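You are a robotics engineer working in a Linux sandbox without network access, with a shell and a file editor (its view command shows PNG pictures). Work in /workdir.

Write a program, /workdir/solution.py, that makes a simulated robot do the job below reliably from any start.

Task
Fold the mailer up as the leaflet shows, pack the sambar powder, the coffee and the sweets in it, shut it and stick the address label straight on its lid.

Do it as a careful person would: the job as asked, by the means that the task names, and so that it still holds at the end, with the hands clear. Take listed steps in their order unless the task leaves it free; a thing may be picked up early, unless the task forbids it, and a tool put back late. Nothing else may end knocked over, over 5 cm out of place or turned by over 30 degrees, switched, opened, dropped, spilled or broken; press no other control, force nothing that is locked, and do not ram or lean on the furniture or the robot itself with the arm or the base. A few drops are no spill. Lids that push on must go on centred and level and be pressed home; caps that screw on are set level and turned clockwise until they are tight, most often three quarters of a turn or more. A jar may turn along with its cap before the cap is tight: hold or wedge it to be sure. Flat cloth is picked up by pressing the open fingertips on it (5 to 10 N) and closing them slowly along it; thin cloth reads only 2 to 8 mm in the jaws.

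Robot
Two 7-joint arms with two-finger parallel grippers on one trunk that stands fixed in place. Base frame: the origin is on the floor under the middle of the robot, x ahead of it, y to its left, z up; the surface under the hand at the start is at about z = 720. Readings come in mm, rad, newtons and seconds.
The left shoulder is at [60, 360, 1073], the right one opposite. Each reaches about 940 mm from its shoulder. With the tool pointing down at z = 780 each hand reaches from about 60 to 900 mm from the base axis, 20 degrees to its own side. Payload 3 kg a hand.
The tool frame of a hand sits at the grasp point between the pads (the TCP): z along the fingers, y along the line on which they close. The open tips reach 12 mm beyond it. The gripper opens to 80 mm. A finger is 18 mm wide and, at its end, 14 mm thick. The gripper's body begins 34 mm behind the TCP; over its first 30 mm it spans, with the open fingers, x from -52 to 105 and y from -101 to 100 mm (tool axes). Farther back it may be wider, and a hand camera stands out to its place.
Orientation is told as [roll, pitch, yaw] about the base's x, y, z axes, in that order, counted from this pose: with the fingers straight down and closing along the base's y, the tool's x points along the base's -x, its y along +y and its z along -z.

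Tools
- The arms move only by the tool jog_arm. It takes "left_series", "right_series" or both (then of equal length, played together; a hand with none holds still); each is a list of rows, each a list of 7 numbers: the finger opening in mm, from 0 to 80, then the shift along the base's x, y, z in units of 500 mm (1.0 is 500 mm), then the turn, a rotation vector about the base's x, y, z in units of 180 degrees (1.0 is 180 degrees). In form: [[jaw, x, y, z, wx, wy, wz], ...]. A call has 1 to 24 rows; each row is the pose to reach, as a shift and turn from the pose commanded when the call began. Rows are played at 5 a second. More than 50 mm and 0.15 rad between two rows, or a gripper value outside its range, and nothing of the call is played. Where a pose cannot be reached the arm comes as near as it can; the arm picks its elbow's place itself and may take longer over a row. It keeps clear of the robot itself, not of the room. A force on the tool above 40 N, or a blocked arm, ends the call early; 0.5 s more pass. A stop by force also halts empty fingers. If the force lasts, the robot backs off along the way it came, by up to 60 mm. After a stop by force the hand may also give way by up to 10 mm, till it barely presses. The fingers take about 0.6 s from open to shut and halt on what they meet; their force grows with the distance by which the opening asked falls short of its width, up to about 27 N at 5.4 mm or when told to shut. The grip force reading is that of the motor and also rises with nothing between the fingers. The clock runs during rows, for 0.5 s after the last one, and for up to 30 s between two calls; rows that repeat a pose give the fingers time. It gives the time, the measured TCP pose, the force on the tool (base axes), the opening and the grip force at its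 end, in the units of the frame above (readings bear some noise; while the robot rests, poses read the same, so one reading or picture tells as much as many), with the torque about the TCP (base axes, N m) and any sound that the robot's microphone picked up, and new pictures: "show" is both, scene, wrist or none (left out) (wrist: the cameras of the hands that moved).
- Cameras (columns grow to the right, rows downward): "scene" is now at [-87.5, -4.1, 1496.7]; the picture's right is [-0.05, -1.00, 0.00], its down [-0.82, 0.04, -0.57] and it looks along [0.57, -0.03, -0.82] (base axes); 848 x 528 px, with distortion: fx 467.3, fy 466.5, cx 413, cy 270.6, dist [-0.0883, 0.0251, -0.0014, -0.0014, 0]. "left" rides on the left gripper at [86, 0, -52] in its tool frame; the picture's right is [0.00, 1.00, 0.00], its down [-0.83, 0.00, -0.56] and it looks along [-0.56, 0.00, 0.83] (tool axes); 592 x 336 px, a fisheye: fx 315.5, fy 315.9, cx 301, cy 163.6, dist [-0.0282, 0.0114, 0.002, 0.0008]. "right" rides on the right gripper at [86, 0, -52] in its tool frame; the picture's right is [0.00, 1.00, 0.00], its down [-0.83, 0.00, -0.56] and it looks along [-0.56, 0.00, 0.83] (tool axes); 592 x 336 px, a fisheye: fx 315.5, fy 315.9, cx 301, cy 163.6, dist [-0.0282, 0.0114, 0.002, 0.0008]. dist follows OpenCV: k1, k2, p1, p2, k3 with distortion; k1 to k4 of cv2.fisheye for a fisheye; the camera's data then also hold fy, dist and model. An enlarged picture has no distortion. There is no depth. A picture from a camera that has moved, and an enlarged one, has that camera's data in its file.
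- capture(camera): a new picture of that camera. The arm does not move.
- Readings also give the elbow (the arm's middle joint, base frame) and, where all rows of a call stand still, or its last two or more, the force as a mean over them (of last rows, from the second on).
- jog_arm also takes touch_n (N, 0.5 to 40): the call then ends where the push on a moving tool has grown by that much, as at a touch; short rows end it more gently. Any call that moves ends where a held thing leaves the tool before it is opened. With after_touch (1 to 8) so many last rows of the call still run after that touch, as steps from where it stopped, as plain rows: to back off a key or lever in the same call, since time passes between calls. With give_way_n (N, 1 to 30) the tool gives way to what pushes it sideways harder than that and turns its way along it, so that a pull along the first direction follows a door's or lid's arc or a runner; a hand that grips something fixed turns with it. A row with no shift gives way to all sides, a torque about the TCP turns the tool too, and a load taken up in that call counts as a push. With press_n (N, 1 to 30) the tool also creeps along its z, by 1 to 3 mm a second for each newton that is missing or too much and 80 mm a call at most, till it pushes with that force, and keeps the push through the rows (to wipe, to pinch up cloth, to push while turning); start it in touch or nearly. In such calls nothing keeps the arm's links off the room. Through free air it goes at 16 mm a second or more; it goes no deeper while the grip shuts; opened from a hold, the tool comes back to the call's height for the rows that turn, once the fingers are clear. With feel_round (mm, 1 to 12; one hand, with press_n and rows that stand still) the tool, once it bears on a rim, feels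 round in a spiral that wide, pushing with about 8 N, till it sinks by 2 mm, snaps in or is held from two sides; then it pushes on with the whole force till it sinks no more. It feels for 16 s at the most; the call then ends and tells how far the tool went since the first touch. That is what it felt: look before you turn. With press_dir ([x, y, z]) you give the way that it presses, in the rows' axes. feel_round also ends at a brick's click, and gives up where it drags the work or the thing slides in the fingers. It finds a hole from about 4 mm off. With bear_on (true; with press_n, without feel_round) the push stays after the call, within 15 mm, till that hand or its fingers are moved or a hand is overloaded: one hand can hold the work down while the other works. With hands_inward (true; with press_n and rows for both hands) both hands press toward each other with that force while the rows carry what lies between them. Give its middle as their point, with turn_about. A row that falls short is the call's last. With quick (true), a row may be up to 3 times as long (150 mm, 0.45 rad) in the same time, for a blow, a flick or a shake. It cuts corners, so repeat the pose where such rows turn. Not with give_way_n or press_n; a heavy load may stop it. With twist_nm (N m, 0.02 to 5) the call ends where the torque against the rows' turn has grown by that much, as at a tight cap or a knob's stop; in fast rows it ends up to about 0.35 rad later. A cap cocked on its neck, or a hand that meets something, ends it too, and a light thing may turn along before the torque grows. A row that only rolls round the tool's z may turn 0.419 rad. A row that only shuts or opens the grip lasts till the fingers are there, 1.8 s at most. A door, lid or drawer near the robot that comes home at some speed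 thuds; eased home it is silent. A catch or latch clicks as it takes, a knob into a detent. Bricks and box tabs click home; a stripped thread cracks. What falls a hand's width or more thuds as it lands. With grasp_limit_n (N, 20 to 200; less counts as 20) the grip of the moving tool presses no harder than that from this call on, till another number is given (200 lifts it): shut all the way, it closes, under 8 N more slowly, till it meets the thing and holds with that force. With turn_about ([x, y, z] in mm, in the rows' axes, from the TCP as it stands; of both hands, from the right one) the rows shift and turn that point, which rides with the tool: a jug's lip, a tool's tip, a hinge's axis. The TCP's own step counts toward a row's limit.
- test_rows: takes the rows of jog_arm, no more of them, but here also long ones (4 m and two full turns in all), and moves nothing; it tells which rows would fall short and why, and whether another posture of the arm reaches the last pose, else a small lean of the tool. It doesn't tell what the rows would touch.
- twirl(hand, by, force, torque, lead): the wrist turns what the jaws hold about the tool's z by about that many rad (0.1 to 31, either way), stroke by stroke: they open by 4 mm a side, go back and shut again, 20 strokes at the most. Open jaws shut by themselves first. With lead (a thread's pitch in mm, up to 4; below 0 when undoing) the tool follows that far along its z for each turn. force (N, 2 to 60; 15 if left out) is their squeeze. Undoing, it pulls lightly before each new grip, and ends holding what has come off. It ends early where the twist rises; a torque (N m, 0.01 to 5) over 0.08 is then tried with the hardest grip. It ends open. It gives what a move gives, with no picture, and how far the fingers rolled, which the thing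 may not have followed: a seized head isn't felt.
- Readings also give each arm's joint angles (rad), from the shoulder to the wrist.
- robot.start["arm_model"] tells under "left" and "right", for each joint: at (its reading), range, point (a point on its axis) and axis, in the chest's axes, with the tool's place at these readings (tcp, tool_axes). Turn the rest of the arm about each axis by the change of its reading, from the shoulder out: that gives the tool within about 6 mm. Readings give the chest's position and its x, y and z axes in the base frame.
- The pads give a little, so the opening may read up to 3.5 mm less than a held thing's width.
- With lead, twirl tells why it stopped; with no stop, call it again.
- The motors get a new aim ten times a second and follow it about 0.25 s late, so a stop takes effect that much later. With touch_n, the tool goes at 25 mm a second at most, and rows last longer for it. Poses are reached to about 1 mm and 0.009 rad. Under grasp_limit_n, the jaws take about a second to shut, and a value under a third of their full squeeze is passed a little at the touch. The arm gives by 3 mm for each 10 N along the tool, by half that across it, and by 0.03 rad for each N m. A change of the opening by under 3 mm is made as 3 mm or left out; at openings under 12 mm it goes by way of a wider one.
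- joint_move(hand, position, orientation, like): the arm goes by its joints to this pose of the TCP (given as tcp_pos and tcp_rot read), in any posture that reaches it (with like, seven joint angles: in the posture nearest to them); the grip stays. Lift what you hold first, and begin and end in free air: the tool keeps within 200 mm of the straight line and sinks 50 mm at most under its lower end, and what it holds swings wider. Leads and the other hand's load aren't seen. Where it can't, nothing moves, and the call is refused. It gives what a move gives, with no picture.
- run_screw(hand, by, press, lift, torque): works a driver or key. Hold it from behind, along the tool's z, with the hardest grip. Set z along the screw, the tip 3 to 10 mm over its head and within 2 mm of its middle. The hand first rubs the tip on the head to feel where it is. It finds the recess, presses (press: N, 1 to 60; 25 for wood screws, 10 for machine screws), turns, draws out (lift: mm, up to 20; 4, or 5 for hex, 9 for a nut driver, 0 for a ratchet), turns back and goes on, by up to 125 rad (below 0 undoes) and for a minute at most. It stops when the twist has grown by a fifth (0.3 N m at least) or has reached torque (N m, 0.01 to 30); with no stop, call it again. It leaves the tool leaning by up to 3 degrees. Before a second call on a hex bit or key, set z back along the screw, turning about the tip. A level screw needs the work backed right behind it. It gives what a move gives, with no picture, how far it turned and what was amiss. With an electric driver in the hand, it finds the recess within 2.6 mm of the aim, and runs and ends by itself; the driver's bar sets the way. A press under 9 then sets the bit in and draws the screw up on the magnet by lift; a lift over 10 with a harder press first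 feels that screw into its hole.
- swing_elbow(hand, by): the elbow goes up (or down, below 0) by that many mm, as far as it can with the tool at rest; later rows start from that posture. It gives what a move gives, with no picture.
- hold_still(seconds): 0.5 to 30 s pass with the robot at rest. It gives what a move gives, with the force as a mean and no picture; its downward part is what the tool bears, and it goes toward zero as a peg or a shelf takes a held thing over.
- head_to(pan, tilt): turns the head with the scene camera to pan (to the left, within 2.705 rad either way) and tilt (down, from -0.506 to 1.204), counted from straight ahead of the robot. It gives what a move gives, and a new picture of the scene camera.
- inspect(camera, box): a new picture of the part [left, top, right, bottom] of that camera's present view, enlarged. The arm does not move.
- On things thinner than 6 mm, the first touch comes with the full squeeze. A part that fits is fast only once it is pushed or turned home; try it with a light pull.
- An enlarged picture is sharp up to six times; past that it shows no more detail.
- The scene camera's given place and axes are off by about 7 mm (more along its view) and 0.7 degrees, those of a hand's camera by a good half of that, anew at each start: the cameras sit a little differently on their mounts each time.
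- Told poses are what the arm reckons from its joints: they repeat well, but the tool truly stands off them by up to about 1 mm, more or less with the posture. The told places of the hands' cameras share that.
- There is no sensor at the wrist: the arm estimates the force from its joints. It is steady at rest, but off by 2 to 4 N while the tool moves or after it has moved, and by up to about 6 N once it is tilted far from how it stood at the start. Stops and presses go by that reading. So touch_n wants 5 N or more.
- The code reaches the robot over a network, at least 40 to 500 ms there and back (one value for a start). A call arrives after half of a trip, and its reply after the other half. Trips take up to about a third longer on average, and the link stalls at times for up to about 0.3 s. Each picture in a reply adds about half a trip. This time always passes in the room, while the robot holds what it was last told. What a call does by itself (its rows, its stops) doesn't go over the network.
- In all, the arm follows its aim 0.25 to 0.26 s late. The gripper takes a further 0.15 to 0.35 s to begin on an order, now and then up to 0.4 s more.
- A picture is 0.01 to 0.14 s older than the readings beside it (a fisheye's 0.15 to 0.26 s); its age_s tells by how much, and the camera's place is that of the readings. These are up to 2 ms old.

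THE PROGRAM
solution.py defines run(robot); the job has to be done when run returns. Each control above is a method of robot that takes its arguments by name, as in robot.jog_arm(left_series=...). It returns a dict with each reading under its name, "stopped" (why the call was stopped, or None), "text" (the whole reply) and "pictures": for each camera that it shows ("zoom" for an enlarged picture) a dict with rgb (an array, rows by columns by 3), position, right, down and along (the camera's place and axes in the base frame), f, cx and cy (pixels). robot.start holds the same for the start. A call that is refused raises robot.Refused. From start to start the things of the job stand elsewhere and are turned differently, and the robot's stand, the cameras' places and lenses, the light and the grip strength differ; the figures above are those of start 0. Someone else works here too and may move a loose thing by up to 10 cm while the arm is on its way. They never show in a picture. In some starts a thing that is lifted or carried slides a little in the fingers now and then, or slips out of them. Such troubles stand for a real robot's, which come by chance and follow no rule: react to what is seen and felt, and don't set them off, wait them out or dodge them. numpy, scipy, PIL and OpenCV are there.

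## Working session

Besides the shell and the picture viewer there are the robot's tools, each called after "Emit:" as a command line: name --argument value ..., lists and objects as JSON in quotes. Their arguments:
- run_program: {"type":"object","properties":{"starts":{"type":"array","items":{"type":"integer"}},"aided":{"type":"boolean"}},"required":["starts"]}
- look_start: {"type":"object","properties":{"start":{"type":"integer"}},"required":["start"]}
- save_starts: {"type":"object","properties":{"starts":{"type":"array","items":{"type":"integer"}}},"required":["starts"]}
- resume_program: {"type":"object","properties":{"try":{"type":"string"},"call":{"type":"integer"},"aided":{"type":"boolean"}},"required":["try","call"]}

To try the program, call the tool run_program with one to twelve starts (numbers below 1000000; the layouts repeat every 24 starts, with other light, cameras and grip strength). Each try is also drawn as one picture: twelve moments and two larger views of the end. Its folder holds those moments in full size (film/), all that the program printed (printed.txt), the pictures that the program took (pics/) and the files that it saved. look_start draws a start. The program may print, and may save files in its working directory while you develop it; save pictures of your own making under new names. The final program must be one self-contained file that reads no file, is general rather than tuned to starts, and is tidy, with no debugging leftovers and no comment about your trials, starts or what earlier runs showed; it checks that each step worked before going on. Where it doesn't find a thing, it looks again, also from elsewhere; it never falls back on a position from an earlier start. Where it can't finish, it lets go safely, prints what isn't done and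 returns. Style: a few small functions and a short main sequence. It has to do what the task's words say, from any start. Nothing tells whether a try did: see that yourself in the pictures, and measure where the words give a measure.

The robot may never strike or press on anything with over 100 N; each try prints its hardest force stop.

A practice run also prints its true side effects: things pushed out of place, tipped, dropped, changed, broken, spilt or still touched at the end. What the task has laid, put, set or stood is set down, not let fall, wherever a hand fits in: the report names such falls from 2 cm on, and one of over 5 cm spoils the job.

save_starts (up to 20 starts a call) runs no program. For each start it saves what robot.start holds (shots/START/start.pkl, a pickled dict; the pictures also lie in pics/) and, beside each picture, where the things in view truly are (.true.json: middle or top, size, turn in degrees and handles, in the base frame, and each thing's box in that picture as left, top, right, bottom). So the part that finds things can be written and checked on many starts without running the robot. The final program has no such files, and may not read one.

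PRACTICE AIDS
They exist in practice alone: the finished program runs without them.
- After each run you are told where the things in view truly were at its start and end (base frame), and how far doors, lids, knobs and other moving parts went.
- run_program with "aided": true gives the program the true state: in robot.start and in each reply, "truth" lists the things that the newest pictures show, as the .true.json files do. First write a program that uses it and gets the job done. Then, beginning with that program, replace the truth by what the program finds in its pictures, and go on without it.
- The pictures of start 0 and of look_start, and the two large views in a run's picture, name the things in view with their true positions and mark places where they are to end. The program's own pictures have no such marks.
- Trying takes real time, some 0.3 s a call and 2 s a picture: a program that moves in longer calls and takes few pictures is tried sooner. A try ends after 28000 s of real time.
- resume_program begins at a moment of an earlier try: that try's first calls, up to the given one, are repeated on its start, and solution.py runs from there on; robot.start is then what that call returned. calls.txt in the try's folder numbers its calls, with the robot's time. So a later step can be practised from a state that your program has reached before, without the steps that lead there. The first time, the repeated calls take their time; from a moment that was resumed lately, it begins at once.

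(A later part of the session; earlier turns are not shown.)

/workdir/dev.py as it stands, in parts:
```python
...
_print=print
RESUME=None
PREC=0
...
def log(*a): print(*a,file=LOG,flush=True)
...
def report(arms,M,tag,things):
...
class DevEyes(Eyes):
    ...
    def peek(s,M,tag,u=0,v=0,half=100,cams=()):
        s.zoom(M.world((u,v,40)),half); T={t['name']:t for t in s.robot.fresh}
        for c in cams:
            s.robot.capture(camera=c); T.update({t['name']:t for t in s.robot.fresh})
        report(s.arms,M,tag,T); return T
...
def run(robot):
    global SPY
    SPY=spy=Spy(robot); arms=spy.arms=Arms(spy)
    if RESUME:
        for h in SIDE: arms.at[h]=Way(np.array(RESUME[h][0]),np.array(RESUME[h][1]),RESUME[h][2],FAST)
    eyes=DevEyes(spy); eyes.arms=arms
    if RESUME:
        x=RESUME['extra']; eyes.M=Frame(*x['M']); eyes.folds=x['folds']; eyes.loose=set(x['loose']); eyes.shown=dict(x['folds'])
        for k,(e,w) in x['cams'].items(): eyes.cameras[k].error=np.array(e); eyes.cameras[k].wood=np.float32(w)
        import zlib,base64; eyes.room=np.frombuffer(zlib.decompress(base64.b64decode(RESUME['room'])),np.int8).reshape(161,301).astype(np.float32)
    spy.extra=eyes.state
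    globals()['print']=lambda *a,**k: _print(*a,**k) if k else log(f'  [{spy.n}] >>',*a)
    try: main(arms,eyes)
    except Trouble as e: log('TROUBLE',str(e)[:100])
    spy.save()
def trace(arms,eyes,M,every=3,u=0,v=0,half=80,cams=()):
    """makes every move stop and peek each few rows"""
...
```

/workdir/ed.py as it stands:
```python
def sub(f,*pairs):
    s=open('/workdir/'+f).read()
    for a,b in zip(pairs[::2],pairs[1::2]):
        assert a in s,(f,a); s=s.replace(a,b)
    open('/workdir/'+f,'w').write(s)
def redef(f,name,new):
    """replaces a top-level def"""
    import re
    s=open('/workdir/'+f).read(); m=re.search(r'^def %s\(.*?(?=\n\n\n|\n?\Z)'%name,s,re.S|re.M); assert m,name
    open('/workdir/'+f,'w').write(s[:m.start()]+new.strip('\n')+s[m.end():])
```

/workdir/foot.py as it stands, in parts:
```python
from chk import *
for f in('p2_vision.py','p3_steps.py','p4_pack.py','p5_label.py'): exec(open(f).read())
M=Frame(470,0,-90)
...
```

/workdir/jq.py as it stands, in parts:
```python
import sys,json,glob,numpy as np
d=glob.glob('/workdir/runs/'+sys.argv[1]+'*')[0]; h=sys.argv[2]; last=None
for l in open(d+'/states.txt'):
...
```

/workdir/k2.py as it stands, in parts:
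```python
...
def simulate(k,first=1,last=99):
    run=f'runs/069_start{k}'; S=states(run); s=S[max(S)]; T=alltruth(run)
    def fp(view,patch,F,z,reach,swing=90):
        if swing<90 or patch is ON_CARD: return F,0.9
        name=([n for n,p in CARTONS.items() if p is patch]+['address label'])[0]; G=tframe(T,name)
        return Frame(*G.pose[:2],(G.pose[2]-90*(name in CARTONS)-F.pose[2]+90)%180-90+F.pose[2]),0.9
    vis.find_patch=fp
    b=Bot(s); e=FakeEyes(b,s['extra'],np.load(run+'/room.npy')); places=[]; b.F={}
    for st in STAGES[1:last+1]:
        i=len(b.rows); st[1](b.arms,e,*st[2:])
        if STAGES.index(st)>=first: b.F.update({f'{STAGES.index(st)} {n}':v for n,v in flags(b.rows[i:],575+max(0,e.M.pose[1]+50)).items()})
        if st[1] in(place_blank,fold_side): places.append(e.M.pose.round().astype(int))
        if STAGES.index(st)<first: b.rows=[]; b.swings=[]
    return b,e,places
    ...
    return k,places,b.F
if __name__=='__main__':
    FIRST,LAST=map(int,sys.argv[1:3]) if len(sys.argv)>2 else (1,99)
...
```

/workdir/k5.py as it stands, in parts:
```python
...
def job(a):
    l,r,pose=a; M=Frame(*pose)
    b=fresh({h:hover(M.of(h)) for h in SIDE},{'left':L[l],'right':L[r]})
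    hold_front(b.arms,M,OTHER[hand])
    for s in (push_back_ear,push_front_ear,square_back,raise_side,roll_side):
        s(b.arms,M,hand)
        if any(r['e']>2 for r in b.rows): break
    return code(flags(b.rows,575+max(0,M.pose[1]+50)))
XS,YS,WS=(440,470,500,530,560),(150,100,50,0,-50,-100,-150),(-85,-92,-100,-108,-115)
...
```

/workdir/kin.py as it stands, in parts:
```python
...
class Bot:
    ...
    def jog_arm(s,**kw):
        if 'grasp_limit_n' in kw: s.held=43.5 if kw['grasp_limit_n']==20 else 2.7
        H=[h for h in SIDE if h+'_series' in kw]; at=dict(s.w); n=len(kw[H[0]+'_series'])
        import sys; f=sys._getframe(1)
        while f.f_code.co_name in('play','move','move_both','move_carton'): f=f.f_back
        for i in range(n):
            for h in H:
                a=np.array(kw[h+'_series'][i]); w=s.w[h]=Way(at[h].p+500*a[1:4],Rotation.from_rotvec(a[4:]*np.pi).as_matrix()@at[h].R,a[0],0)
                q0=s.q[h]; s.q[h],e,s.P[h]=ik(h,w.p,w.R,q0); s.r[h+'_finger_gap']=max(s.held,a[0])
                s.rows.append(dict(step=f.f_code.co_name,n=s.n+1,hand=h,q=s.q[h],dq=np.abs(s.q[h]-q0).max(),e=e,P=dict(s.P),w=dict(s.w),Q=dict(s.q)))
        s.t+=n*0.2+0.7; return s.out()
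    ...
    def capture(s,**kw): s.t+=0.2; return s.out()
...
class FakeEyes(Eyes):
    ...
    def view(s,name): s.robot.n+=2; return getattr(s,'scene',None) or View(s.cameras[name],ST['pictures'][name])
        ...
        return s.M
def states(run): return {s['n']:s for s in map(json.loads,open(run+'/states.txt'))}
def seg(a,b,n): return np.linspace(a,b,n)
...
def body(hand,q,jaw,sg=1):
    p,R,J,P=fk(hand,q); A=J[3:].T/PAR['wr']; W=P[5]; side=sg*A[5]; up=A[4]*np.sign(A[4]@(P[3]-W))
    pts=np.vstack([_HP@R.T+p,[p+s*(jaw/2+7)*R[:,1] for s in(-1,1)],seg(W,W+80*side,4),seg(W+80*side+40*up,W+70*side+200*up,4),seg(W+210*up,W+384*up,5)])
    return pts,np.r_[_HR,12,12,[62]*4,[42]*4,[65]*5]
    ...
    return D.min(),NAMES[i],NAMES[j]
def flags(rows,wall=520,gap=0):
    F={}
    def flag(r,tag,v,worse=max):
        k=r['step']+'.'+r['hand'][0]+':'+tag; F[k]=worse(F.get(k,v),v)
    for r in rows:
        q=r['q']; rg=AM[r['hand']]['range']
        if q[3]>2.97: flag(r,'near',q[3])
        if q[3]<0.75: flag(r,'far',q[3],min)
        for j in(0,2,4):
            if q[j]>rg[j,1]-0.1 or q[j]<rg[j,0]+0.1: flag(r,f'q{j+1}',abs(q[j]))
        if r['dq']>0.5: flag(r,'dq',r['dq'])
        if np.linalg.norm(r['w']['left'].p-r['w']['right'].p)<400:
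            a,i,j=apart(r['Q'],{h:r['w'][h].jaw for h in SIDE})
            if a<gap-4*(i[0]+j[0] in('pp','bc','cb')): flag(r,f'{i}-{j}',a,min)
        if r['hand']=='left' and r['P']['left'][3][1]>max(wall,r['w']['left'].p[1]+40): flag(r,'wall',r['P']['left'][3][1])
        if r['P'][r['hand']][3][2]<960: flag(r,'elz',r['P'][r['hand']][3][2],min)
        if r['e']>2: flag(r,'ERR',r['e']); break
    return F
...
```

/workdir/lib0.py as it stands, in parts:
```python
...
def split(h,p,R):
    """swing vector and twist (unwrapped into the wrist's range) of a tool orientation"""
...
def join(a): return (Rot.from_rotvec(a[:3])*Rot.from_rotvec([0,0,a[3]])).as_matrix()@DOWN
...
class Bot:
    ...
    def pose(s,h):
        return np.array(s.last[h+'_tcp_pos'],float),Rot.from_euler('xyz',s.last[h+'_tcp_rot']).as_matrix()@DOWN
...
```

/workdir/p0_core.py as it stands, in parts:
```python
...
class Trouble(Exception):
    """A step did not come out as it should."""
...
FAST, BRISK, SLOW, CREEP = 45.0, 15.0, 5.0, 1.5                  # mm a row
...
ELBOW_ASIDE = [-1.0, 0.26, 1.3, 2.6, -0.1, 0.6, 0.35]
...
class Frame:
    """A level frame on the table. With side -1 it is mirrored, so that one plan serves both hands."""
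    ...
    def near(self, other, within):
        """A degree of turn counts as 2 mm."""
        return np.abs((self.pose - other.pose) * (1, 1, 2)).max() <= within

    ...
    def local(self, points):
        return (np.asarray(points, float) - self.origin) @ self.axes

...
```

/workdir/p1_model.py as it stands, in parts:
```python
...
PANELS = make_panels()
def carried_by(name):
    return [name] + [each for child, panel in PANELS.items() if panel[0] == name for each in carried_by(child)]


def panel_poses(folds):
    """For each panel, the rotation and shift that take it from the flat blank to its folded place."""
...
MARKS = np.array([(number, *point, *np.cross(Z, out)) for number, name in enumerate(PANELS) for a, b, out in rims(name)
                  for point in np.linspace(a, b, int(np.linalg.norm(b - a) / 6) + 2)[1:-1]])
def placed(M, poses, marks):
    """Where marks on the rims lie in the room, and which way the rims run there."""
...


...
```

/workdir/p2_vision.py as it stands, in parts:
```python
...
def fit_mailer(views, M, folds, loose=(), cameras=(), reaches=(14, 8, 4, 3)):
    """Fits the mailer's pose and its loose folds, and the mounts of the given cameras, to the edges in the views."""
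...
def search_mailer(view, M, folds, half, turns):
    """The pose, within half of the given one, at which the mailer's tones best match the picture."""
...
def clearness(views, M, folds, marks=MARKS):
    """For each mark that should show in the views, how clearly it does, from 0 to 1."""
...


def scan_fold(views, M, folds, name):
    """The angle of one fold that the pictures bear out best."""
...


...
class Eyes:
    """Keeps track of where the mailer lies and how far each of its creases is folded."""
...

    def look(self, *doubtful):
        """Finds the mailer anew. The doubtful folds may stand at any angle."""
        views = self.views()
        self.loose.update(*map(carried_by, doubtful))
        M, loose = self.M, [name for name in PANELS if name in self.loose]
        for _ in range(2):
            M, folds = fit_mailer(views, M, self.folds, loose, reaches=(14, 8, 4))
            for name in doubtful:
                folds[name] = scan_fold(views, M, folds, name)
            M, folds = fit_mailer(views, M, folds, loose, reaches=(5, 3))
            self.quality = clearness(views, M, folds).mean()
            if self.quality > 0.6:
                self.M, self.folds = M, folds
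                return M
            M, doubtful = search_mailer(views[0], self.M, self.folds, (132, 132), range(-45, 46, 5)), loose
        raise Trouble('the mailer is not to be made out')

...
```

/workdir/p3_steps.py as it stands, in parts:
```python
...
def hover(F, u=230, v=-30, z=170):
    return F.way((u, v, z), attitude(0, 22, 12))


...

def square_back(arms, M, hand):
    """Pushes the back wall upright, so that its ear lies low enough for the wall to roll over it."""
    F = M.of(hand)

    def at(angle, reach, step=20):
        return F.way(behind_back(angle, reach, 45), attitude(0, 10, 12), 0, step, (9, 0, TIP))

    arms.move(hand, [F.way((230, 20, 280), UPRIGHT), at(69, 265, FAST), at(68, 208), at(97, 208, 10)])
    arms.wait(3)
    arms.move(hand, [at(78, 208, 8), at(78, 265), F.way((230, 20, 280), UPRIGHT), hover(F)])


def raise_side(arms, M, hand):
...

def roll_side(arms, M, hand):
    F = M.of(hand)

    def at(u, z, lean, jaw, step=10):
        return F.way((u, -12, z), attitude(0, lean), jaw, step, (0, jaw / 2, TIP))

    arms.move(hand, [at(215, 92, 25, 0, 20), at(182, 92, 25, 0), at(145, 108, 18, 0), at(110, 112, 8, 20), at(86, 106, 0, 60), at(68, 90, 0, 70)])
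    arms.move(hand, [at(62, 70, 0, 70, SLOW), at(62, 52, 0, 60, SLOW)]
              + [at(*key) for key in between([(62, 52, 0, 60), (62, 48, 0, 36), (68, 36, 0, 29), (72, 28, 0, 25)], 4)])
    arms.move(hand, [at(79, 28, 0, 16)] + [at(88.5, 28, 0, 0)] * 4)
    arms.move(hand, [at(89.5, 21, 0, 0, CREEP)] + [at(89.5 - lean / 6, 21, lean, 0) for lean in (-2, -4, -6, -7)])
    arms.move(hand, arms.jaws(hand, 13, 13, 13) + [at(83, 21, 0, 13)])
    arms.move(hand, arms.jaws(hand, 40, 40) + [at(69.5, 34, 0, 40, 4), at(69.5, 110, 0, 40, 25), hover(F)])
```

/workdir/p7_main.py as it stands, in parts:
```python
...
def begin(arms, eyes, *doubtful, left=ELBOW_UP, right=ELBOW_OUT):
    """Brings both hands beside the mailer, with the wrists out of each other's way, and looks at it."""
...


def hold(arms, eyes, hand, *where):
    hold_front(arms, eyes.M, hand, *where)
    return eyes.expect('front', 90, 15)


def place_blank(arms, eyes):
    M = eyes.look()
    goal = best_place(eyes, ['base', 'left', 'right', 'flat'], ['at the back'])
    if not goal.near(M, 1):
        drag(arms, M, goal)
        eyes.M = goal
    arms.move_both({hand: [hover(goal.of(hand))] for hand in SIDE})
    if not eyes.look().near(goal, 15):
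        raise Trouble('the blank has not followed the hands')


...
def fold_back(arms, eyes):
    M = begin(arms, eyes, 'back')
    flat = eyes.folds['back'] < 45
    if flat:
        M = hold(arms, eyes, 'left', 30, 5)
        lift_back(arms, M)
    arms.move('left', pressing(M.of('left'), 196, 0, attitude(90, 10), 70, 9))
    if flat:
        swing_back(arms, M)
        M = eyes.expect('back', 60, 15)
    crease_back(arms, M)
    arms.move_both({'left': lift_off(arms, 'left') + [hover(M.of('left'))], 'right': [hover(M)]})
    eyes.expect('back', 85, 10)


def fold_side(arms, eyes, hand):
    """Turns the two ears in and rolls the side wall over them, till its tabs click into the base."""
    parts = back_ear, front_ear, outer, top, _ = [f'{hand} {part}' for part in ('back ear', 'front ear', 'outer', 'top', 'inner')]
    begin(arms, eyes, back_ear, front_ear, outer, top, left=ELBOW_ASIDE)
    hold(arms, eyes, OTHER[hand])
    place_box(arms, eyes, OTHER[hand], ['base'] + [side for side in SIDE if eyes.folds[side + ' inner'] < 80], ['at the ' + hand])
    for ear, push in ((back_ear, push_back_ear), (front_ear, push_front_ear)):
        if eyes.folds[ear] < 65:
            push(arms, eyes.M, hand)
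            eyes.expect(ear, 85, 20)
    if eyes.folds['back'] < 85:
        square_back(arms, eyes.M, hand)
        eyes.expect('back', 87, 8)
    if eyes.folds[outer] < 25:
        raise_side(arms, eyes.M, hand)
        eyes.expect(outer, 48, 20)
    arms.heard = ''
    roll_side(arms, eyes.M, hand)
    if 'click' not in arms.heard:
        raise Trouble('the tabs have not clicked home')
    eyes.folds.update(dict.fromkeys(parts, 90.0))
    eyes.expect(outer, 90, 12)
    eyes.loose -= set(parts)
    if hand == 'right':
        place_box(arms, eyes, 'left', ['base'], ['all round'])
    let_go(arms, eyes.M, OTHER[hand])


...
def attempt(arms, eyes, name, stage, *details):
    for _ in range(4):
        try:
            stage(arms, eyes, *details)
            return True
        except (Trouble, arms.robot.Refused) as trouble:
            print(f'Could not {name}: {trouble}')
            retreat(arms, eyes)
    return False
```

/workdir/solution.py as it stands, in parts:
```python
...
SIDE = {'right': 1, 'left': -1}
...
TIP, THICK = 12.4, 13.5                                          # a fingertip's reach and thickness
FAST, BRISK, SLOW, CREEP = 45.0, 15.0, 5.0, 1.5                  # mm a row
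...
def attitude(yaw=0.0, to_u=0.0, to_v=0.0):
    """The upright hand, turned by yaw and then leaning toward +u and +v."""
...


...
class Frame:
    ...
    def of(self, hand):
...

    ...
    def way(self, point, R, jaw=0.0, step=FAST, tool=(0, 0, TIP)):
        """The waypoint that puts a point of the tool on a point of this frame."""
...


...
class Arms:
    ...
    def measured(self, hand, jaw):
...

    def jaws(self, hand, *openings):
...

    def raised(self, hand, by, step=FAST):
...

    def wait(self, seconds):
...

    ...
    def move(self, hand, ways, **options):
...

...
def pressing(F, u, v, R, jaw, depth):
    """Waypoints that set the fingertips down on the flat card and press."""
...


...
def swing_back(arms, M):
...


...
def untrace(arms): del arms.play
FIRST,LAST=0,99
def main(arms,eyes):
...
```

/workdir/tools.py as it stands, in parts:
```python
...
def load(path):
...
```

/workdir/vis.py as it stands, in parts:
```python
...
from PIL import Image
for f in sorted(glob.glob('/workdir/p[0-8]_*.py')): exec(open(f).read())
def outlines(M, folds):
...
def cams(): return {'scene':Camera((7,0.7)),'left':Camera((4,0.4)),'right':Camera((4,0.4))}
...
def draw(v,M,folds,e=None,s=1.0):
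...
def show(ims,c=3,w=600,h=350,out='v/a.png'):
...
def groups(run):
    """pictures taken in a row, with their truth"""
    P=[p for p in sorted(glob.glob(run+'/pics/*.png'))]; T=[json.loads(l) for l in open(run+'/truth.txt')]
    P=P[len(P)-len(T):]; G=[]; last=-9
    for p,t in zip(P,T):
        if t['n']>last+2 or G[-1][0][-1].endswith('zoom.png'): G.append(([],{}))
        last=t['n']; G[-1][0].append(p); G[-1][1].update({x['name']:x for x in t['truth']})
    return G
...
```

```bash
cd /workdir && cat > mk.py <<'E'
"""mk.py main.py [run call]... : several resume points may be given; the one that fits robot.start is used"""
import sys,glob,json,os
src=''.join(open(f).read() for f in sorted(glob.glob('/workdir/p[0-8]_*.py')))+open('/workdir/dev.py').read()+open(sys.argv[1]).read()
if os.environ.get('ST'): src=src.replace('FIRST,LAST=0,99','FIRST,LAST='+os.environ['ST'])
if os.environ.get('TRIES'): src=src.replace('for _ in range(4):\n        try:','for _ in range(%s):\n        try:'%os.environ['TRIES'])
R=[]
for run,n in zip(sys.argv[2::2],sys.argv[3::2]):
    d=glob.glob('/workdir/runs/'+run.replace('/','_start')+('' if '/' in run else '*'))[0]; n=int(n)
    S=[json.loads(l) for l in open(d+'/states.txt')]
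    st=[s for s in S if s['n']<=n][-1]; st['n']=n; st['run']=run
    st['stage']=max([0]+[int(l.split()[1]) for l in open(d+'/log.txt') if l.startswith('## ') and int(l.split('@')[1])<=n])
    import numpy as np,zlib,base64; st['room']=base64.b64encode(zlib.compress(np.load(d+'/room.npy').clip(-100,100).astype(np.int8).tobytes())).decode()
    R.append(st)
if R: src=src.replace('RESUME=None','RESUME='+repr(R))
open('/workdir/solution.py','w').write(src)
E
python3 - <<'E'
from ed import *
sub('dev.py','''    global SPY
''','''    global SPY,RESUME
    if RESUME: RESUME=min(RESUME,key=lambda r:sum(np.abs(np.subtract(r['q'][h],robot.start[h+'_joint angles'])).sum() for h in SIDE))
''')
E
cat > m6.py <<'E'
def main(arms,eyes):
    M=eyes.M
    if RESUME['n']<200:
        ways=pressing(M.of('left'), 196, 0, attitude(90, 10), 70, 0)
        arms.move('left',ways); arms.wait(0.5); report(arms,M,'d0',{})
        for d in (3,6,9):
            arms.move('left',[arms.raised('left',-3,CREEP)]); arms.wait(0.5); report(arms,M,f'd{d} {arms.measured("left",0).p-arms.at["left"].p}',{})
        trace(arms,eyes,M,3,0,30,130)
        swing_back(arms,M)
        return
    hand='right'; F=M
    def at(u, z, lean, jaw, step=10):
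        return F.way((u, -12, z), attitude(0, lean), jaw, step, (0, jaw / 2, TIP))
    def go(tag,ways):
        arms.move(hand,ways); eyes.peek(M,tag,80,0,60,('right',))
    go('shut', [at(79, 28, 0, 16)] + [at(88.5, 28, 0, 0)] * 4)
    go('press', [at(89.5, 21, 0, 0, CREEP)] + [at(89.5 - lean / 6, 21, lean, 0) for lean in (-2, -4, -6, -7)])
    go('open', arms.jaws(hand, 13, 13, 13))
    for lean in (-9,-11,-7):
        go(f'lean{lean}',[F.way((89.5-lean/6,-12,21),attitude(0,lean),13,2)])
    go('deeper',[arms.raised(hand,-2,1)])
    go('deeper',[arms.raised(hand,-2,1)])
E
python3 mk.py m6.py 071/27 133 071/29 253
```

```text
(no output)
```

Emit:
resume_program --try "071_start27" --call 133 --aided true

```text
start 27: the program ran to its end; ended at 232 s after 29 calls; force stops 0; side effects: parcel left inner is still touched; picture: runs/072_start27/film.png
truly, at the start (base frame, mm): mailer middle [375.0, 193.0, 721.0], turned -90.0 degrees; sambar powder middle [432.0, 492.0, 738.0], turned -36.0 degrees; mailer inside top [379.0, 193.0, 723.0], turned -90.0 degrees; coffee middle [478.0, 563.0, 738.0], turned -32.0 degrees; sweets middle [524.0, 635.0, 738.0], turned -28.0 degrees; address label middle [338.0, -176.0, 795.0], turned -120.0 degrees; mailer right back ear middle [463.0, 80.0, 721.0], turned to 0.0 degrees (shut 90.0, open 0.0); mailer right lid wing middle [551.0, 87.0, 721.0], turned to 0.0 degrees (shut 90.0, open 0.0); mailer right outer wall middle [376.0, 65.0, 721.0], turned to -0.0 degrees (shut 90.0, open 0.0); mailer right wall top middle [376.0, 27.0, 721.0], turned to 0.0 degrees (shut 90.0, open 0.0); mailer right inner wall middle [376.0, -10.0, 721.0], turned to 0.0 degrees (shut 90.0, open 0.0); mailer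 back wall middle [463.0, 194.0, 721.0], turned to -0.0 degrees (shut 90.0, open 0.0); mailer lid middle [550.0, 195.0, 721.0], turned to -0.0 degrees (shut 90.0, open 0.0); mailer right front ear middle [288.0, 79.0, 721.0], turned to -0.0 degrees (shut 90.0, open 0.0); parcel goods board middle [478.0, 563.0, 724.0], turned -32.0 degrees; mailer tuck flap middle [633.0, 195.0, 721.0], turned to -0.0 degrees (shut 90.0, open 0.0)
truly, at the end (base frame, mm): mailer middle [409.0, 150.0, 722.0], turned -112.0 degrees; sambar powder middle [432.0, 492.0, 738.0], turned -36.0 degrees; mailer inside top [413.0, 149.0, 723.0], turned -112.0 degrees; coffee middle [478.0, 563.0, 738.0], turned -32.0 degrees; sweets middle [524.0, 635.0, 738.0], turned -28.0 degrees; address label middle [338.0, -176.0, 795.0], turned -120.0 degrees; mailer left inner wall middle [485.0, 338.0, 721.0], turned to 0.3 degrees (shut 90.0, open 0.0); mailer left wall top middle [471.0, 304.0, 721.0], turned to -0.2 degrees (shut 90.0, open 0.0); mailer left outer wall middle [457.0, 269.0, 722.0], turned to 0.0 degrees (shut 90.0, open 0.0); mailer tuck flap middle [578.0, 82.0, 881.0], turned to -7.9 degrees (shut 90.0, open 0.0); mailer left front ear middle [395.0, 279.0, 754.0], turned to -0.0 degrees (shut 90.0, open 0.0); mailer left back ear middle [521.0, 228.0, 748.0], turned to 1.0 degrees (shut 90.0, open 0.0); mailer lid middle [528.0, 102.0, 818.0], turned to 0.9 degrees (shut 90.0, open 0.0); mailer left lid wing middle [568.0, 202.0, 818.0], turned to 1.3 degrees (shut 90.0, open 0.0); mailer front wall middle [352.0, 173.0, 755.0], turned to 77.8 degrees (shut 90.0, open 0.0); mailer back wall middle [479.0, 122.0, 749.0], turned to 51.8 degrees (shut 90.0, open 0.0)
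truly, parts that move: mailer right back ear turns from 90 (shut) to 0 (open) degrees: 0 at the start, 0 to 0 on the way, 0 at the end; mailer right lid wing turns from 90 (shut) to 0 (open) degrees: 0 at the start, 0 to 0 on the way, 0 at the end; mailer right outer wall turns from 90 (shut) to 0 (open) degrees: -0 at the start, -0 to -0 on the way, 0 at the end; mailer right wall top turns from 90 (shut) to 0 (open) degrees: 0 at the start, 0 to 0.1 on the way, 0.1 at the end; mailer right inner wall turns from 90 (shut) to 0 (open) degrees: 0 at the start, 0 to 0 on the way, 0 at the end; mailer back wall turns from 90 (shut) to 0 (open) degrees: -0 at the start, -0 to 85.9 on the way, 51.8 at the end; mailer lid turns from 90 (shut) to 0 (open) degrees: -0 at the start, -0 to 10.5 on the way, 0.9 at the end; mailer right front ear turns from 90 (shut) to 0 (open) degrees: -0 at the start, -0 to -0 on the way, 0 at the end
```

Emit:
resume_program --try "071_start29" --call 253 --aided true

```text
start 29: the program ran to its end; ended at 492 s after 26 calls; force stops 0; side effects: parcel front is still touched; parcel right side is still touched; parcel right inner is still touched; parcel right roll is still touched; picture: runs/073_start29/film.png
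truly, at the start (base frame, mm): mailer middle [489.0, -22.0, 721.0], turned -83.0 degrees; sambar powder middle [494.0, 397.0, 738.0], turned -135.0 degrees; mailer inside top [493.0, -22.0, 723.0], turned -83.0 degrees; coffee middle [558.0, 342.0, 738.0], turned -131.0 degrees; sweets middle [623.0, 287.0, 738.0], turned -127.0 degrees; address label middle [505.0, -467.0, 795.0], turned -46.0 degrees; mailer right back ear middle [590.0, -124.0, 721.0], turned to 0.0 degrees (shut 90.0, open 0.0); mailer right wall top middle [510.0, -187.0, 721.0], turned to 0.0 degrees (shut 90.0, open 0.0); mailer right outer wall middle [505.0, -149.0, 721.0], turned to -0.0 degrees (shut 90.0, open 0.0); mailer right inner wall middle [515.0, -224.0, 721.0], turned to 0.0 degrees (shut 90.0, open 0.0); mailer right lid wing middle [677.0, -107.0, 721.0], turned to 0.0 degrees (shut 90.0, open 0.0); mailer back wall middle [577.0, -11.0, 721.0], turned to -0.0 degrees (shut 90.0, open 0.0); mailer right front ear middle [417.0, -146.0, 721.0], turned to -0.0 degrees (shut 90.0, open 0.0); mailer lid middle [663.0, 0.0, 721.0], turned to -0.0 degrees (shut 90.0, open 0.0); mailer left inner wall middle [464.0, 179.0, 721.0], turned to 0.0 degrees (shut 90.0, open 0.0); mailer front wall middle [402.0, -34.0, 721.0], turned to 0.0 degrees (shut 90.0, open 0.0)
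truly, at the end (base frame, mm): mailer middle [471.0, 19.0, 721.0], turned -87.0 degrees; sambar powder middle [494.0, 397.0, 738.0], turned -135.0 degrees; mailer inside top [475.0, 19.0, 723.0], turned -87.0 degrees; coffee middle [558.0, 342.0, 738.0], turned -131.0 degrees; sweets middle [623.0, 287.0, 738.0], turned -127.0 degrees; address label middle [505.0, -467.0, 795.0], turned -46.0 degrees; mailer right inner wall middle [476.0, -65.0, 759.0], turned to 104.1 degrees (shut 90.0, open 0.0); mailer right outer wall middle [476.0, -74.0, 756.0], turned to 89.6 degrees (shut 90.0, open 0.0); mailer right front ear middle [446.0, -73.0, 755.0], turned to 89.5 degrees (shut 90.0, open 0.0); mailer right wall top middle [476.0, -71.0, 792.0], turned to 70.8 degrees (shut 90.0, open 0.0); mailer left front ear middle [435.0, 107.0, 755.0], turned to 89.5 degrees (shut 90.0, open 0.0); mailer right back ear middle [507.0, -69.0, 755.0], turned to 89.5 degrees (shut 90.0, open 0.0); mailer left inner wall middle [466.0, 105.0, 758.0], turned to 98.4 degrees (shut 90.0, open 0.0); mailer left outer wall middle [465.0, 112.0, 756.0], turned to 89.7 degrees (shut 90.0, open 0.0); mailer left wall top middle [466.0, 109.0, 791.0], turned to 81.0 degrees (shut 90.0, open 0.0); mailer front wall middle [417.0, 16.0, 756.0], turned to 89.8 degrees (shut 90.0, open 0.0)
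truly, parts that move: mailer right back ear turns from 90 (shut) to 0 (open) degrees: 0 at the start, -20.9 to 157.9 on the way, 89.5 at the end; mailer right wall top turns from 90 (shut) to 0 (open) degrees: 0 at the start, 0 to 98.7 on the way, 70.8 at the end; mailer right outer wall turns from 90 (shut) to 0 (open) degrees: -0 at the start, -0.2 to 90.4 on the way, 89.6 at the end; mailer right inner wall turns from 90 (shut) to 0 (open) degrees: 0 at the start, 0 to 105.2 on the way, 104.1 at the end; mailer right lid wing turns from 90 (shut) to 0 (open) degrees: 0 at the start, 0 to 0 on the way, 0 at the end; mailer back wall turns from 90 (shut) to 0 (open) degrees: -0 at the start, -0 to 145.4 on the way, 89 at the end; mailer right front ear turns from 90 (shut) to 0 (open) degrees: -0 at the start, -0 to 152 on the way, 89.5 at the end; mailer lid turns from 90 (shut) to 0 (open) degrees: -0 at the start, -0 to 10.6 on the way, 0.6 at the end
```

```bash
cd /workdir; ./lg 072 | cut -c1-200; ./lg 073 | cut -c1-200
```

```text
== 072_start27
[137] d0 t=209 |l F(-0 -1 -1) g69.9 |r F(-3 -1 -1) g80.0 | 
[139] d3 [0.14031313 0.27625415 2.52555026] t=211 |l F(0 -3 5) g69.9 |r F(-3 -1 -1) g80.0 | 
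[141] d6 [0.14031313 0.27625415 5.32555026] t=213 |l F(1 -5 13) g69.9 |r F(-3 -1 -1) g80.0 | 
[143] d9 [0.14031313 0.17625415 8.12555026] t=216 |l F(2 -8 22) g69.9 |r F(-3 -1 -1) g80.0 | 
[145] r[ 45 154 189] t=217 |l F(1 -8 22) g69.9 |r F(-3 1 -1) g80.0 | BW=48 lid=4 tuck=2 M(451 145 723 -98 tilt 1)
[147] r[ 43  84 216] t=218 |l F(2 -8 23) g69.9 |r F(-1 1 -0) g80.0 | FW=78 lid=7 tuck=2 M(451 145 724 -98 tilt 2)
[149] r[ 39   9 219] t=220 |l F(2 -8 22) g69.9 |r F(-0 3 -0) g80.0 | BW=86 LOW=2 lid=8 tuck=2 M(451 145 725 -98 tilt 2)
  [150] || the left forearm leant on something, up to 21 N
[151] r[ 36 -66 201] t=221 |l F(2 -0 20) g69.9 |r F(5 14 6) g80.0 | FW=78 lid=6 tuck=-15 M(435 148 722 -103)
  [152] || the left forearm leant on something, up to 20 N
[153] r[ 35 -88 189] t=222 |l F(0 -1 20) g69.9 |r F(3 9 6) g80.0 | FW=78 lid=2 tuck=-24 M(409 150 722 -112)
  [154] || the left forearm leant on something, up to 14 N
  [155] || the left forearm leant on something, up to 12 N
[156] r[ 35  -6 217] t=227 |l F(-1 -4 20) g69.9 |r F(-1 0 -1) g80.0 | BW=82 lid=3 tuck=-8 M(409 150 722 -112)
[158] r[ 35  81 208] t=228 |l F(-1 -4 20) g69.9 |r F(-1 -0 1) g80.0 | BW=62 lid=2 tuck=-8 M(409 150 722 -112)
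[160] r[ 35 144 199] t=230 |l F(-1 -4 20) g69.9 |r F(-1 0 0) g80.0 | FW=78 tuck=-8 M(409 150 722 -112)
[162] r[ 35 166 234] t=231 |l F(-1 -4 20) g69.9 |r F(-1 0 0) g80.0 | BW=52 FW=78 tuck=-8 M(409 150 722 -112)
== 073_start29
[258] shut t=478 |l F(5 0 6) g3.0 q5=-0.7 q6=0.0 |r F(-6 -0 2) g19.1 | FW=90 LFE=90 LIW=98 LOW=90 LWT=81 RBE=89 RFE=89 RIW=81 ROW=89 RWT=85 M(470 18 722 -87)
[261] press t=481 |l F(7 1 5) g3.0 q5=-0.7 q6=0.0 |r F(0 -4 17) g19.8 | FW=90 LFE=90 LIW=98 LOW=90 LWT=81 RBE=90 RFE=90 RIW=92 ROW=90 RWT=77 M(470 18 721 -87)
[264] open t=484 |l F(2 1 6) g3.0 q5=-0.7 q6=0.0 |r F(-4 -0 -0) g14.7 | FW=90 LFE=90 LIW=98 LOW=90 LWT=81 RBE=90 RFE=90 RIW=104 ROW=90 RWT=71 M(471 19 722 -87)
[267] lean-9 t=486 |l F(2 1 5) g3.0 q5=-0.7 q6=0.0 |r F(1 0 16) g15.9 | FW=90 LFE=90 LIW=98 LOW=90 LWT=81 RBE=90 RFE=90 RIW=105 ROW=90 RWT=70 M(471 19 721 -87)
[270] lean-11 t=487 |l F(2 1 5) g3.0 q5=-0.7 q6=0.0 |r F(0 -1 17) g16.3 | FW=90 LFE=90 LIW=98 LOW=90 LWT=81 RBE=90 RFE=90 RIW=105 ROW=90 RWT=70 M(471 19 721 -87)
[273] lean-7 t=488 |l F(1 1 5) g3.0 q5=-0.7 q6=0.0 |r F(1 -1 17) g15.9 | FW=90 LFE=90 LIW=98 LOW=90 LWT=81 RBE=90 RFE=90 RIW=104 ROW=90 RWT=71 M(471 19 721 -87)
[276] deeper t=490 |l F(2 1 5) g3.0 q5=-0.7 q6=0.0 |r F(3 -2 22) g15.9 | FW=90 LFE=90 LIW=98 LOW=90 LWT=81 RBE=90 RFE=90 RIW=104 ROW=90 RWT=71 M(471 19 721 -87)
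[279] deeper t=491 |l F(2 1 5) g3.0 q5=-0.7 q6=0.0 |r F(5 -3 28) g15.9 | FW=90 LFE=90 LIW=98 LOW=90 LWT=81 RBE=90 RFE=90 RIW=104 ROW=90 RWT=71 M(471 19 721 -87)
```

```bash
cd /workdir && cat > m6.py <<'E'
def main(arms,eyes):
    M=eyes.M
    hand='right'; F=M
    def at(u, z, lean, jaw, step=10):
        return F.way((u, -12, z), attitude(0, lean), jaw, step, (0, jaw / 2, TIP))
    def go(tag,ways):
        arms.move(hand,ways); eyes.robot.capture(camera='right'); report(arms,M,tag,{t['name']:t for t in eyes.robot.fresh if 'right' in t['name'] and 'ear' not in t['name']})
    go('pre', [at(78, 31, -6, 20)])
    go('shut', [at(89, 31, -6, 0)] * 4)
    for lean in (0,6): go(f'lean{lean}', [at(89, 31, lean-3, 0),at(89, 31, lean, 0)])
    go('back', [at(89, 31, 0, 0)])
    go('press', [at(89.5, 21, 0, 0, CREEP)] + [at(89.5 - lean / 6, 21, lean, 0) for lean in (-2, -4, -6, -7)])
    go('open', arms.jaws(hand, 13, 13, 13))
E
python3 mk.py m6.py 071/29 253
```

```text
(no output)
```

Emit:
resume_program --try "071_start29" --call 253 --aided true

```text
start 29: the program ran to its end; ended at 490 s after 16 calls; force stops 0; side effects: parcel front is still touched; picture: runs/074_start29/film.png
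truly, at the start (base frame, mm): mailer middle [489.0, -22.0, 721.0], turned -83.0 degrees; sambar powder middle [494.0, 397.0, 738.0], turned -135.0 degrees; mailer inside top [493.0, -22.0, 723.0], turned -83.0 degrees; coffee middle [558.0, 342.0, 738.0], turned -131.0 degrees; sweets middle [623.0, 287.0, 738.0], turned -127.0 degrees; address label middle [505.0, -467.0, 795.0], turned -46.0 degrees; mailer right back ear middle [590.0, -124.0, 721.0], turned to 0.0 degrees (shut 90.0, open 0.0); mailer right wall top middle [510.0, -187.0, 721.0], turned to 0.0 degrees (shut 90.0, open 0.0); mailer right outer wall middle [505.0, -149.0, 721.0], turned to -0.0 degrees (shut 90.0, open 0.0); mailer right inner wall middle [515.0, -224.0, 721.0], turned to 0.0 degrees (shut 90.0, open 0.0); mailer right lid wing middle [677.0, -107.0, 721.0], turned to 0.0 degrees (shut 90.0, open 0.0); mailer back wall middle [577.0, -11.0, 721.0], turned to -0.0 degrees (shut 90.0, open 0.0); mailer right front ear middle [417.0, -146.0, 721.0], turned to -0.0 degrees (shut 90.0, open 0.0); mailer lid middle [663.0, 0.0, 721.0], turned to -0.0 degrees (shut 90.0, open 0.0); mailer left inner wall middle [464.0, 179.0, 721.0], turned to 0.0 degrees (shut 90.0, open 0.0); mailer front wall middle [402.0, -34.0, 721.0], turned to 0.0 degrees (shut 90.0, open 0.0)
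truly, at the end (base frame, mm): mailer middle [470.0, 19.0, 722.0], turned -87.0 degrees; sambar powder middle [494.0, 397.0, 738.0], turned -135.0 degrees; mailer inside top [474.0, 20.0, 723.0], turned -87.0 degrees; address label middle [505.0, -467.0, 795.0], turned -46.0 degrees; mailer right inner wall middle [475.0, -67.0, 758.0], turned to 99.5 degrees (shut 90.0, open 0.0); mailer right outer wall middle [476.0, -74.0, 756.0], turned to 89.7 degrees (shut 90.0, open 0.0); mailer right front ear middle [446.0, -72.0, 755.0], turned to 89.5 degrees (shut 90.0, open 0.0); mailer right wall top middle [476.0, -71.0, 791.0], turned to 79.9 degrees (shut 90.0, open 0.0); mailer right back ear middle [506.0, -69.0, 755.0], turned to 89.5 degrees (shut 90.0, open 0.0); mailer left inner wall middle [466.0, 106.0, 758.0], turned to 98.4 degrees (shut 90.0, open 0.0); mailer left outer wall middle [465.0, 113.0, 756.0], turned to 89.7 degrees (shut 90.0, open 0.0); mailer left wall top middle [465.0, 109.0, 791.0], turned to 81.0 degrees (shut 90.0, open 0.0); mailer front wall middle [417.0, 16.0, 756.0], turned to 90.0 degrees (shut 90.0, open 0.0); mailer left back ear middle [496.0, 111.0, 755.0], turned to 89.5 degrees (shut 90.0, open 0.0); mailer back wall middle [525.0, 23.0, 756.0], turned to 89.1 degrees (shut 90.0, open 0.0); mailer lid middle [526.0, 23.0, 843.0], turned to 0.6 degrees (shut 90.0, open 0.0)
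truly, parts that move: mailer right back ear turns from 90 (shut) to 0 (open) degrees: 0 at the start, 0 to 91.4 on the way, 89.5 at the end; mailer right wall top turns from 90 (shut) to 0 (open) degrees: 0 at the start, 0 to 98.7 on the way, 79.9 at the end; mailer right outer wall turns from 90 (shut) to 0 (open) degrees: -0 at the start, -0 to 90.4 on the way, 89.7 at the end; mailer right inner wall turns from 90 (shut) to 0 (open) degrees: 0 at the start, 0 to 115.9 on the way, 99.5 at the end; mailer right lid wing turns from 90 (shut) to 0 (open) degrees: 0 at the start, 0 to 0 on the way, 0 at the end; mailer back wall turns from 90 (shut) to 0 (open) degrees: -0 at the start, -0 to 89.1 on the way, 89.1 at the end; mailer right front ear turns from 90 (shut) to 0 (open) degrees: -0 at the start, -0 to 90.1 on the way, 89.5 at the end; mailer lid turns from 90 (shut) to 0 (open) degrees: -0 at the start, -0 to 0.6 on the way, 0.6 at the end
```

```bash
cd /workdir; ./lg | cut -c1-200
```

```text
== 074_start29
[257] pre t=478 |l F(4 -0 6) g3.0 q5=-0.7 q6=0.0 |r F(-5 -0 -0) g23.5 | RIW=68 ROW=89 RWT=95
[259] shut t=480 |l F(4 0 6) g3.0 q5=-0.7 q6=0.0 |r F(-2 0 4) g19.1 | RIW=88 ROW=90 RWT=80
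[261] lean0 t=482 |l F(-1 -0 7) g3.0 q5=-0.7 q6=0.0 |r F(1 2 5) g9.2 | RIW=110 ROW=90 RWT=70
[263] lean6 t=483 |l F(-1 -0 8) g3.0 q5=-0.7 q6=0.0 |r F(-4 1 6) g10.1 | RIW=116 ROW=90 RWT=64
[265] back t=484 |l F(-1 -1 8) g3.0 q5=-0.7 q6=0.0 |r F(1 1 3) g9.2 | RIW=108 ROW=90 RWT=72
  [266] || heard: click, click
[267] press t=488 |l F(-1 1 7) g3.0 q5=-0.7 q6=0.0 |r F(8 -6 30) g10.6 | RIW=100 ROW=90 RWT=80
[269] open t=490 |l F(1 -0 4) g3.0 q5=-0.7 q6=0.0 |r F(-1 -1 -1) g13.1 | RIW=100 ROW=90 RWT=80
```

```bash
cd /workdir && export OMP_NUM_THREADS=1 && grep -h "STOP" runs/0[4-7]*/log.txt | cut -c1-130 | sed 's/[0-9]\+/N/g' | sort | uniq -c; python3 - <<'E'
from ed import *
sub('p3_steps.py','''    arms.move(hand, [at(79, 28, 0, 16)] + [at(88.5, 28, 0, 0)] * 4)
    arms.move(hand, [at(89.5, 21, 0, 0, CREEP)] + [at(89.5 - lean / 6, 21, lean, 0) for lean in (-2, -4, -6, -7)])
    arms.move(hand, arms.jaws(hand, 13, 13, 13) + [at(83, 21, 0, 13)])
    arms.move(hand, arms.jaws(hand, 40, 40) + [at(69.5, 34, 0, 40, 4), at(69.5, 110, 0, 40, 25), hover(F)])''',
'''    arms.heard = ''
    for z in (22, 21, 20):
        arms.move(hand, [at(78, 31, -6, 20, SLOW)] + [at(89, 31, -6, 0)] * 4)
        arms.move(hand, [at(89, 31, lean, 0) for lean in (-3, 0, 3, 3, 0)] + [at(89.5, z, 0, 0, CREEP)]
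                  + [at(89.5 - lean / 6, z, lean, 0) for lean in (-2, -4, -6, -7)])
        arms.move(hand, arms.jaws(hand, 13, 13, 13) + [at(83, 23, 0, 13)])
        if 'click' in arms.heard:
            break
    arms.move(hand, arms.jaws(hand, 40, 40) + [at(69.5, 34, 0, 40, 4), at(69.5, 110, 0, 40, 25), hover(F)])
    if 'click' not in arms.heard:
        raise Trouble('the tabs have not clicked home')''',
'''def roll_side(arms, M, hand):
''','''def roll_side(arms, M, hand):
    """Sweeps the inner wall over and squeezes it to the outer. Rocking the jaws lifts the tabs, then the palm presses them home."""
''')
redef('p3_steps.py','square_back','''
def square_back(arms, M, hand):
    """Pushes the back wall upright, so that its ear lies low enough for the side wall to roll over it."""
    F = M.of(hand)

    def at(v, z, step=20, u=45):
        return F.way((u, v, z), attitude(0, 10, -6), 0, step, (9, 0, TIP))

    arms.move(hand, [at(20, 275, FAST, 230), at(160, 260, FAST), at(160, 200), at(100, 207, 10), at(27, 210, 10)])
    arms.wait(3)
    arms.move(hand, [at(100, 210, 8), at(100, 265), at(20, 275, FAST, 230), hover(F)])
''')
sub('p7_main.py','''    arms.heard = ''
    roll_side(arms, eyes.M, hand)
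    if 'click' not in arms.heard:
        raise Trouble('the tabs have not clicked home')
    eyes.folds.update(dict.fromkeys(parts, 90.0))
    eyes.expect(outer, 90, 12)
    eyes.loose -= set(parts)
''','''    eyes.folds.update(dict.fromkeys(parts[2:], 55.0))
    roll_side(arms, eyes.M, hand)
    eyes.settle('front', 'back', *parts)
    eyes.look()
''',"begin(arms, eyes, back_ear, front_ear, outer, top, left=ELBOW_ASIDE)","begin(arms, eyes, *([outer, top] if eyes.folds[outer] > 25 else [outer, back_ear, front_ear]), left=ELBOW_ASIDE)",
"M = begin(arms, eyes, 'back')","M = begin(arms, eyes, 'back', left=ELBOW_ASIDE)",
"    return eyes.expect('front', 90, 15)","    eyes.folds['front'] = 90\n    return eyes.confirm()",
"        eyes.M = goal\n        eyes.expect('front', 90, 15)","        eyes.M = goal\n        eyes.confirm()")
s=open('p2_vision.py').read()
s=s[:s.index('    def look(self')]+'''    def guesses(self, view, doubtful):
        """Poses and folds to start a fit from: as last known, then as found by searching the picture."""
        yield self.M, self.folds
        for folds in [self.folds] + [{**self.folds, name: angle} for name in doubtful[:1] for angle in (45, 80, 0)]:
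            yield search_mailer(view, self.M, folds, (132, 132), range(-45, 46, 5)), folds

    def look(self, *doubtful):
        """Finds the mailer anew. The doubtful folds may stand at any angle."""
        views = self.views()
        self.loose.update(*map(carried_by, doubtful))
        loose = [name for name in PANELS if name in self.loose]
        for M, folds in self.guesses(views[0], doubtful):
            M, folds = fit_mailer(views, M, folds, loose, reaches=(14, 8, 4))
            for name in doubtful:
                folds[name] = scan_fold(views, M, folds, name)
            M, folds = fit_mailer(views, M, folds, loose, reaches=(5, 3))
            self.quality = clearness(views, M, folds).mean()
            if self.quality > 0.6:
                self.M, self.folds = M, folds
                return M
            doubtful = loose
        raise Trouble('the mailer is not to be made out')

    def confirm(self, *doubtful):
        """Checks that the mailer has stayed about where it was."""
        if not self.M.near(self.look(*doubtful), 20):
            raise Trouble('the mailer has moved')
        return self.M

    def expect(self, name, angle, slack):
        """Checks that a fold stands at an angle."""
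        self.folds[name] = angle
        self.confirm(name)
        if abs(self.folds[name] - angle) > slack:
            raise Trouble(f'the {name} panel stands at {self.folds[name]:.0f} degrees, not {angle:.0f}')
        return self.M

    def settle(self, *names):
        """Notes that these folds are locked square."""
        self.folds.update(dict.fromkeys(names, 90.0))
        self.loose -= set(names)
'''
open('p2_vision.py','w').write(s)
E
cat > q8.py <<'E'
"""replays a look offline: q8.py run/start call doubtful..."""
from vis import *
import sys
def pics_of(run):
    P=sorted(p for p in glob.glob(run+'/pics/*.png')); T=[json.loads(l) for l in open(run+'/truth.txt')]
    return {t['n']:(p,t['truth']) for p,t in zip(P[len(P)-len(T):],T)}
def eyes_at(run,n):
    run='runs/'+run.replace('/','_start'); x=[s for s in map(json.loads,open(run+'/states.txt')) if s['n']<=n-1][-1]['extra']; PP=pics_of(run)
    e=Eyes.__new__(Eyes); e.cameras=cams()
    for k,(er,w) in x['cams'].items(): e.cameras[k].error=np.array(er); e.cameras[k].wood=np.float32(w)
    e.M=Frame(*x['M']); e.folds=x['folds']; e.loose=set(x['loose']); e.PP=PP
    e.V=[view(e.cameras,PP[k][0]) for k in (n,n-3,n-1) if k in PP]; e.views=lambda:e.V
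    e.T={t['name']:t for k in (n,n-3,n-1) if k in PP for t in PP[k][1]}
    return e
if __name__=='__main__':
    e=eyes_at(sys.argv[1],int(sys.argv[2])); t=time.time()
    try: e.look(*sys.argv[3:])
    except Trouble as x: print(x)
    print(e.quality,e.M.pose,{k:round(v) for k,v in e.folds.items() if abs(v)>3},time.time()-t)
    show([draw(v,e.M,e.folds) for v in e.V],3,500,300)
E
python3 q8.py 071/27 149 back 2>&1 | tail -3
python3 - <<'E'
from ed import *
sub('kin.py','def flags(rows,wall=520,gap=0):','''_UP=np.isin(list(PANELS),carried_by('lid'))[MARKS[:,0].astype(int)]
def lid_cloud(angles): return np.vstack([placed(Frame(0,0,0),panel_poses({'back':a}),MARKS[_UP][::2])[0]-[0,0,720] for a in angles])
SWEEP,STAND=lid_cloud(range(70,147,4)),lid_cloud((70,80,90,97))
def flags(rows,wall=520,gap=0,M=None):''',"        if r['e']>2:","""        if M and r['step'] not in('drag','place_blank','fold_front','pry_front','crease_front','lift_back','shut_lid','stick_label','label','peel_label') and not(r['step']=='seek' and r['hand']=='right'):
            sw=r['step'] in('swing_back','crease_back'); h='left' if sw else r['hand']; B,rr=body(h,r['Q'][h],0,SIDE[h]); k=np.r_[17:20,22:len(B)]
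            d=(np.linalg.norm(r.get('M',M).local(B[k])[:,None]-(SWEEP if sw else STAND),axis=2)-rr[k,None]).min()
            if d<10: flag(r,'lid-arm',d,min)
        if r['e']>2:""","Q=dict(s.q)))","Q=dict(s.q),**({'M':s.eyes.M} if hasattr(s,'eyes') else {})))")
sub('k2.py','575+max(0,e.M.pose[1]+50))','575+max(0,e.M.pose[1]+50),M=e.M)')
sub('k6.py','575+max(0,M.pose[1]+50))','575+max(0,M.pose[1]+50),M=M)')
E
python3 k2.py 3 13 2>&1 | tail -5;  python3 k6.py 3 2>&1 | tail -6; python3 k5.py left HALF/OUT 2>&1 | tail -6
```

```text
      1   [N] STOP stopped in row N (left hand): the force on the tool passed its limit at N N (the readings are from after the
      3   [N] STOP stopped in row N (left hand): the force on the tool passed its limit at N N (the readings are from after the 
      1   [N] STOP stopped in row N (right hand): the held thing left the tool; the commanded pose is now the measured one
      1 [N] : t=N.N |l p(-N N N) e(N.N N.N N.N) F(N.N -N.N N.N) gN.N |r p(N N N) e(N.N -N.N N.N) F(N.N N.N N.N) gN.N STOP row N
      1 [N] N: t=N.N |l p(-N -N N) e(N.N N.N N.N) F(N.N N.N -N.N) gN.N |r p(N -N N) e(N.N N.N N.N) F(N.N -N.N N.N) gN.N STOP ro
      1 [N] lifted: t=N.N |l p(N N N) e(-N.N N.N N.N) F(-N.N -N.N -N.N) gN.N |r p(N -N N) e(N.N N.N N.N) F(N.N -N.N -N.N) gN.N ST
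      1 [N] pinched: t=N.N |l p(-N -N N) e(N.N N.N N.N) F(-N.N N.N -N.N) gN.N |r p(N N N) e(N.N N.N N.N) F(N.N -N.N -N.N) gN.N 
      1 [N] zN: t=N.N |l p(-N -N N) e(N.N N.N N.N) F(N.N N.N -N.N) gN.N |r p(N N N) e(N.N N.N N.N) F(N.N -N.N N.N) gN.N STOP ro
0.9228656880075085 [ 359.47  188.8  -131.83] {'front': 77, 'back': 40} 12.505915880203247
4 roll_side.l:lid-arm 24:-6.39 25:-6.4 26:-6.4 27:-6.4 29:-6.4 +6 | 4 push_back_ear.l:ERR 28:3.55 | 5 roll_side.r:lid-arm 24:-6.8 25:-6.8 26:-6.79 27:-6.82 28:-6.8 +6 | 5 push_back_ear.r:ERR 32:3.38 | 6 put.l:lid-arm 24:-3.85 25:-3.85 26:-3.85 27:-3.85 28:-3.85 +7 | 7 put.l:lid-arm 24:-3.68 25:-3.68 26:-3.68 27:-3.68 28:-3.68 +7 | 8 put.l:lid-arm 24:-3.99 25:-3.99 26:-3.99 27:-3.98 28:-3.99 +7 | 8 seek.l:near 31:2.99 | 8 pick.l:near 31:2.99 | 13 seek.r:near 27:2.97 | 13 peel_label.r:near 27:3.04 | 13 label.r:near 27:2.97 | 99 swing left240 24:8.03 25:7.72 26:9.81 28:4.59 29:9.82 +2 | 99 swing right420 27:16.8 35:17.7 | 99 swing right60 31:-0.223 33:5.08 | fold the back wall 61/175 lift_back.r:farx27(0.717) lift_back.r:ERRx21(19.5) hold_front.l:nearx17(3.04) unwind.l:nearx11(3.04) fold_back.l:nearx11(3.04) unwind.r:nearx11(3.04)
410 EEECCN.  NNNN...  .......  .......  .NNNEEN
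440 EENNN..  E......  .......  .......  ..NNNNN
470 EEEN...  EE.....  F......  .......  .......
500 EEEEEF.  EEE....  EF.....  .......  .......
530 EEEEEEE  EEEEF..  EEF....  E......  .......
HALF/OUT (-85, -92, -100, -108, -115) (150, 100, 50, 0, -50, -100, -150)
440 .EEEEE.  EEEE...  .......  ...NNNN  ..NNNEE
470 EEEE...  .......  .......  .......  ...NNNN
500 .......  .......  .......  .......  .......
530 .......  .......  .......  ......F  ......E
560 .......  .......  ......F  ......E  .....EE
```

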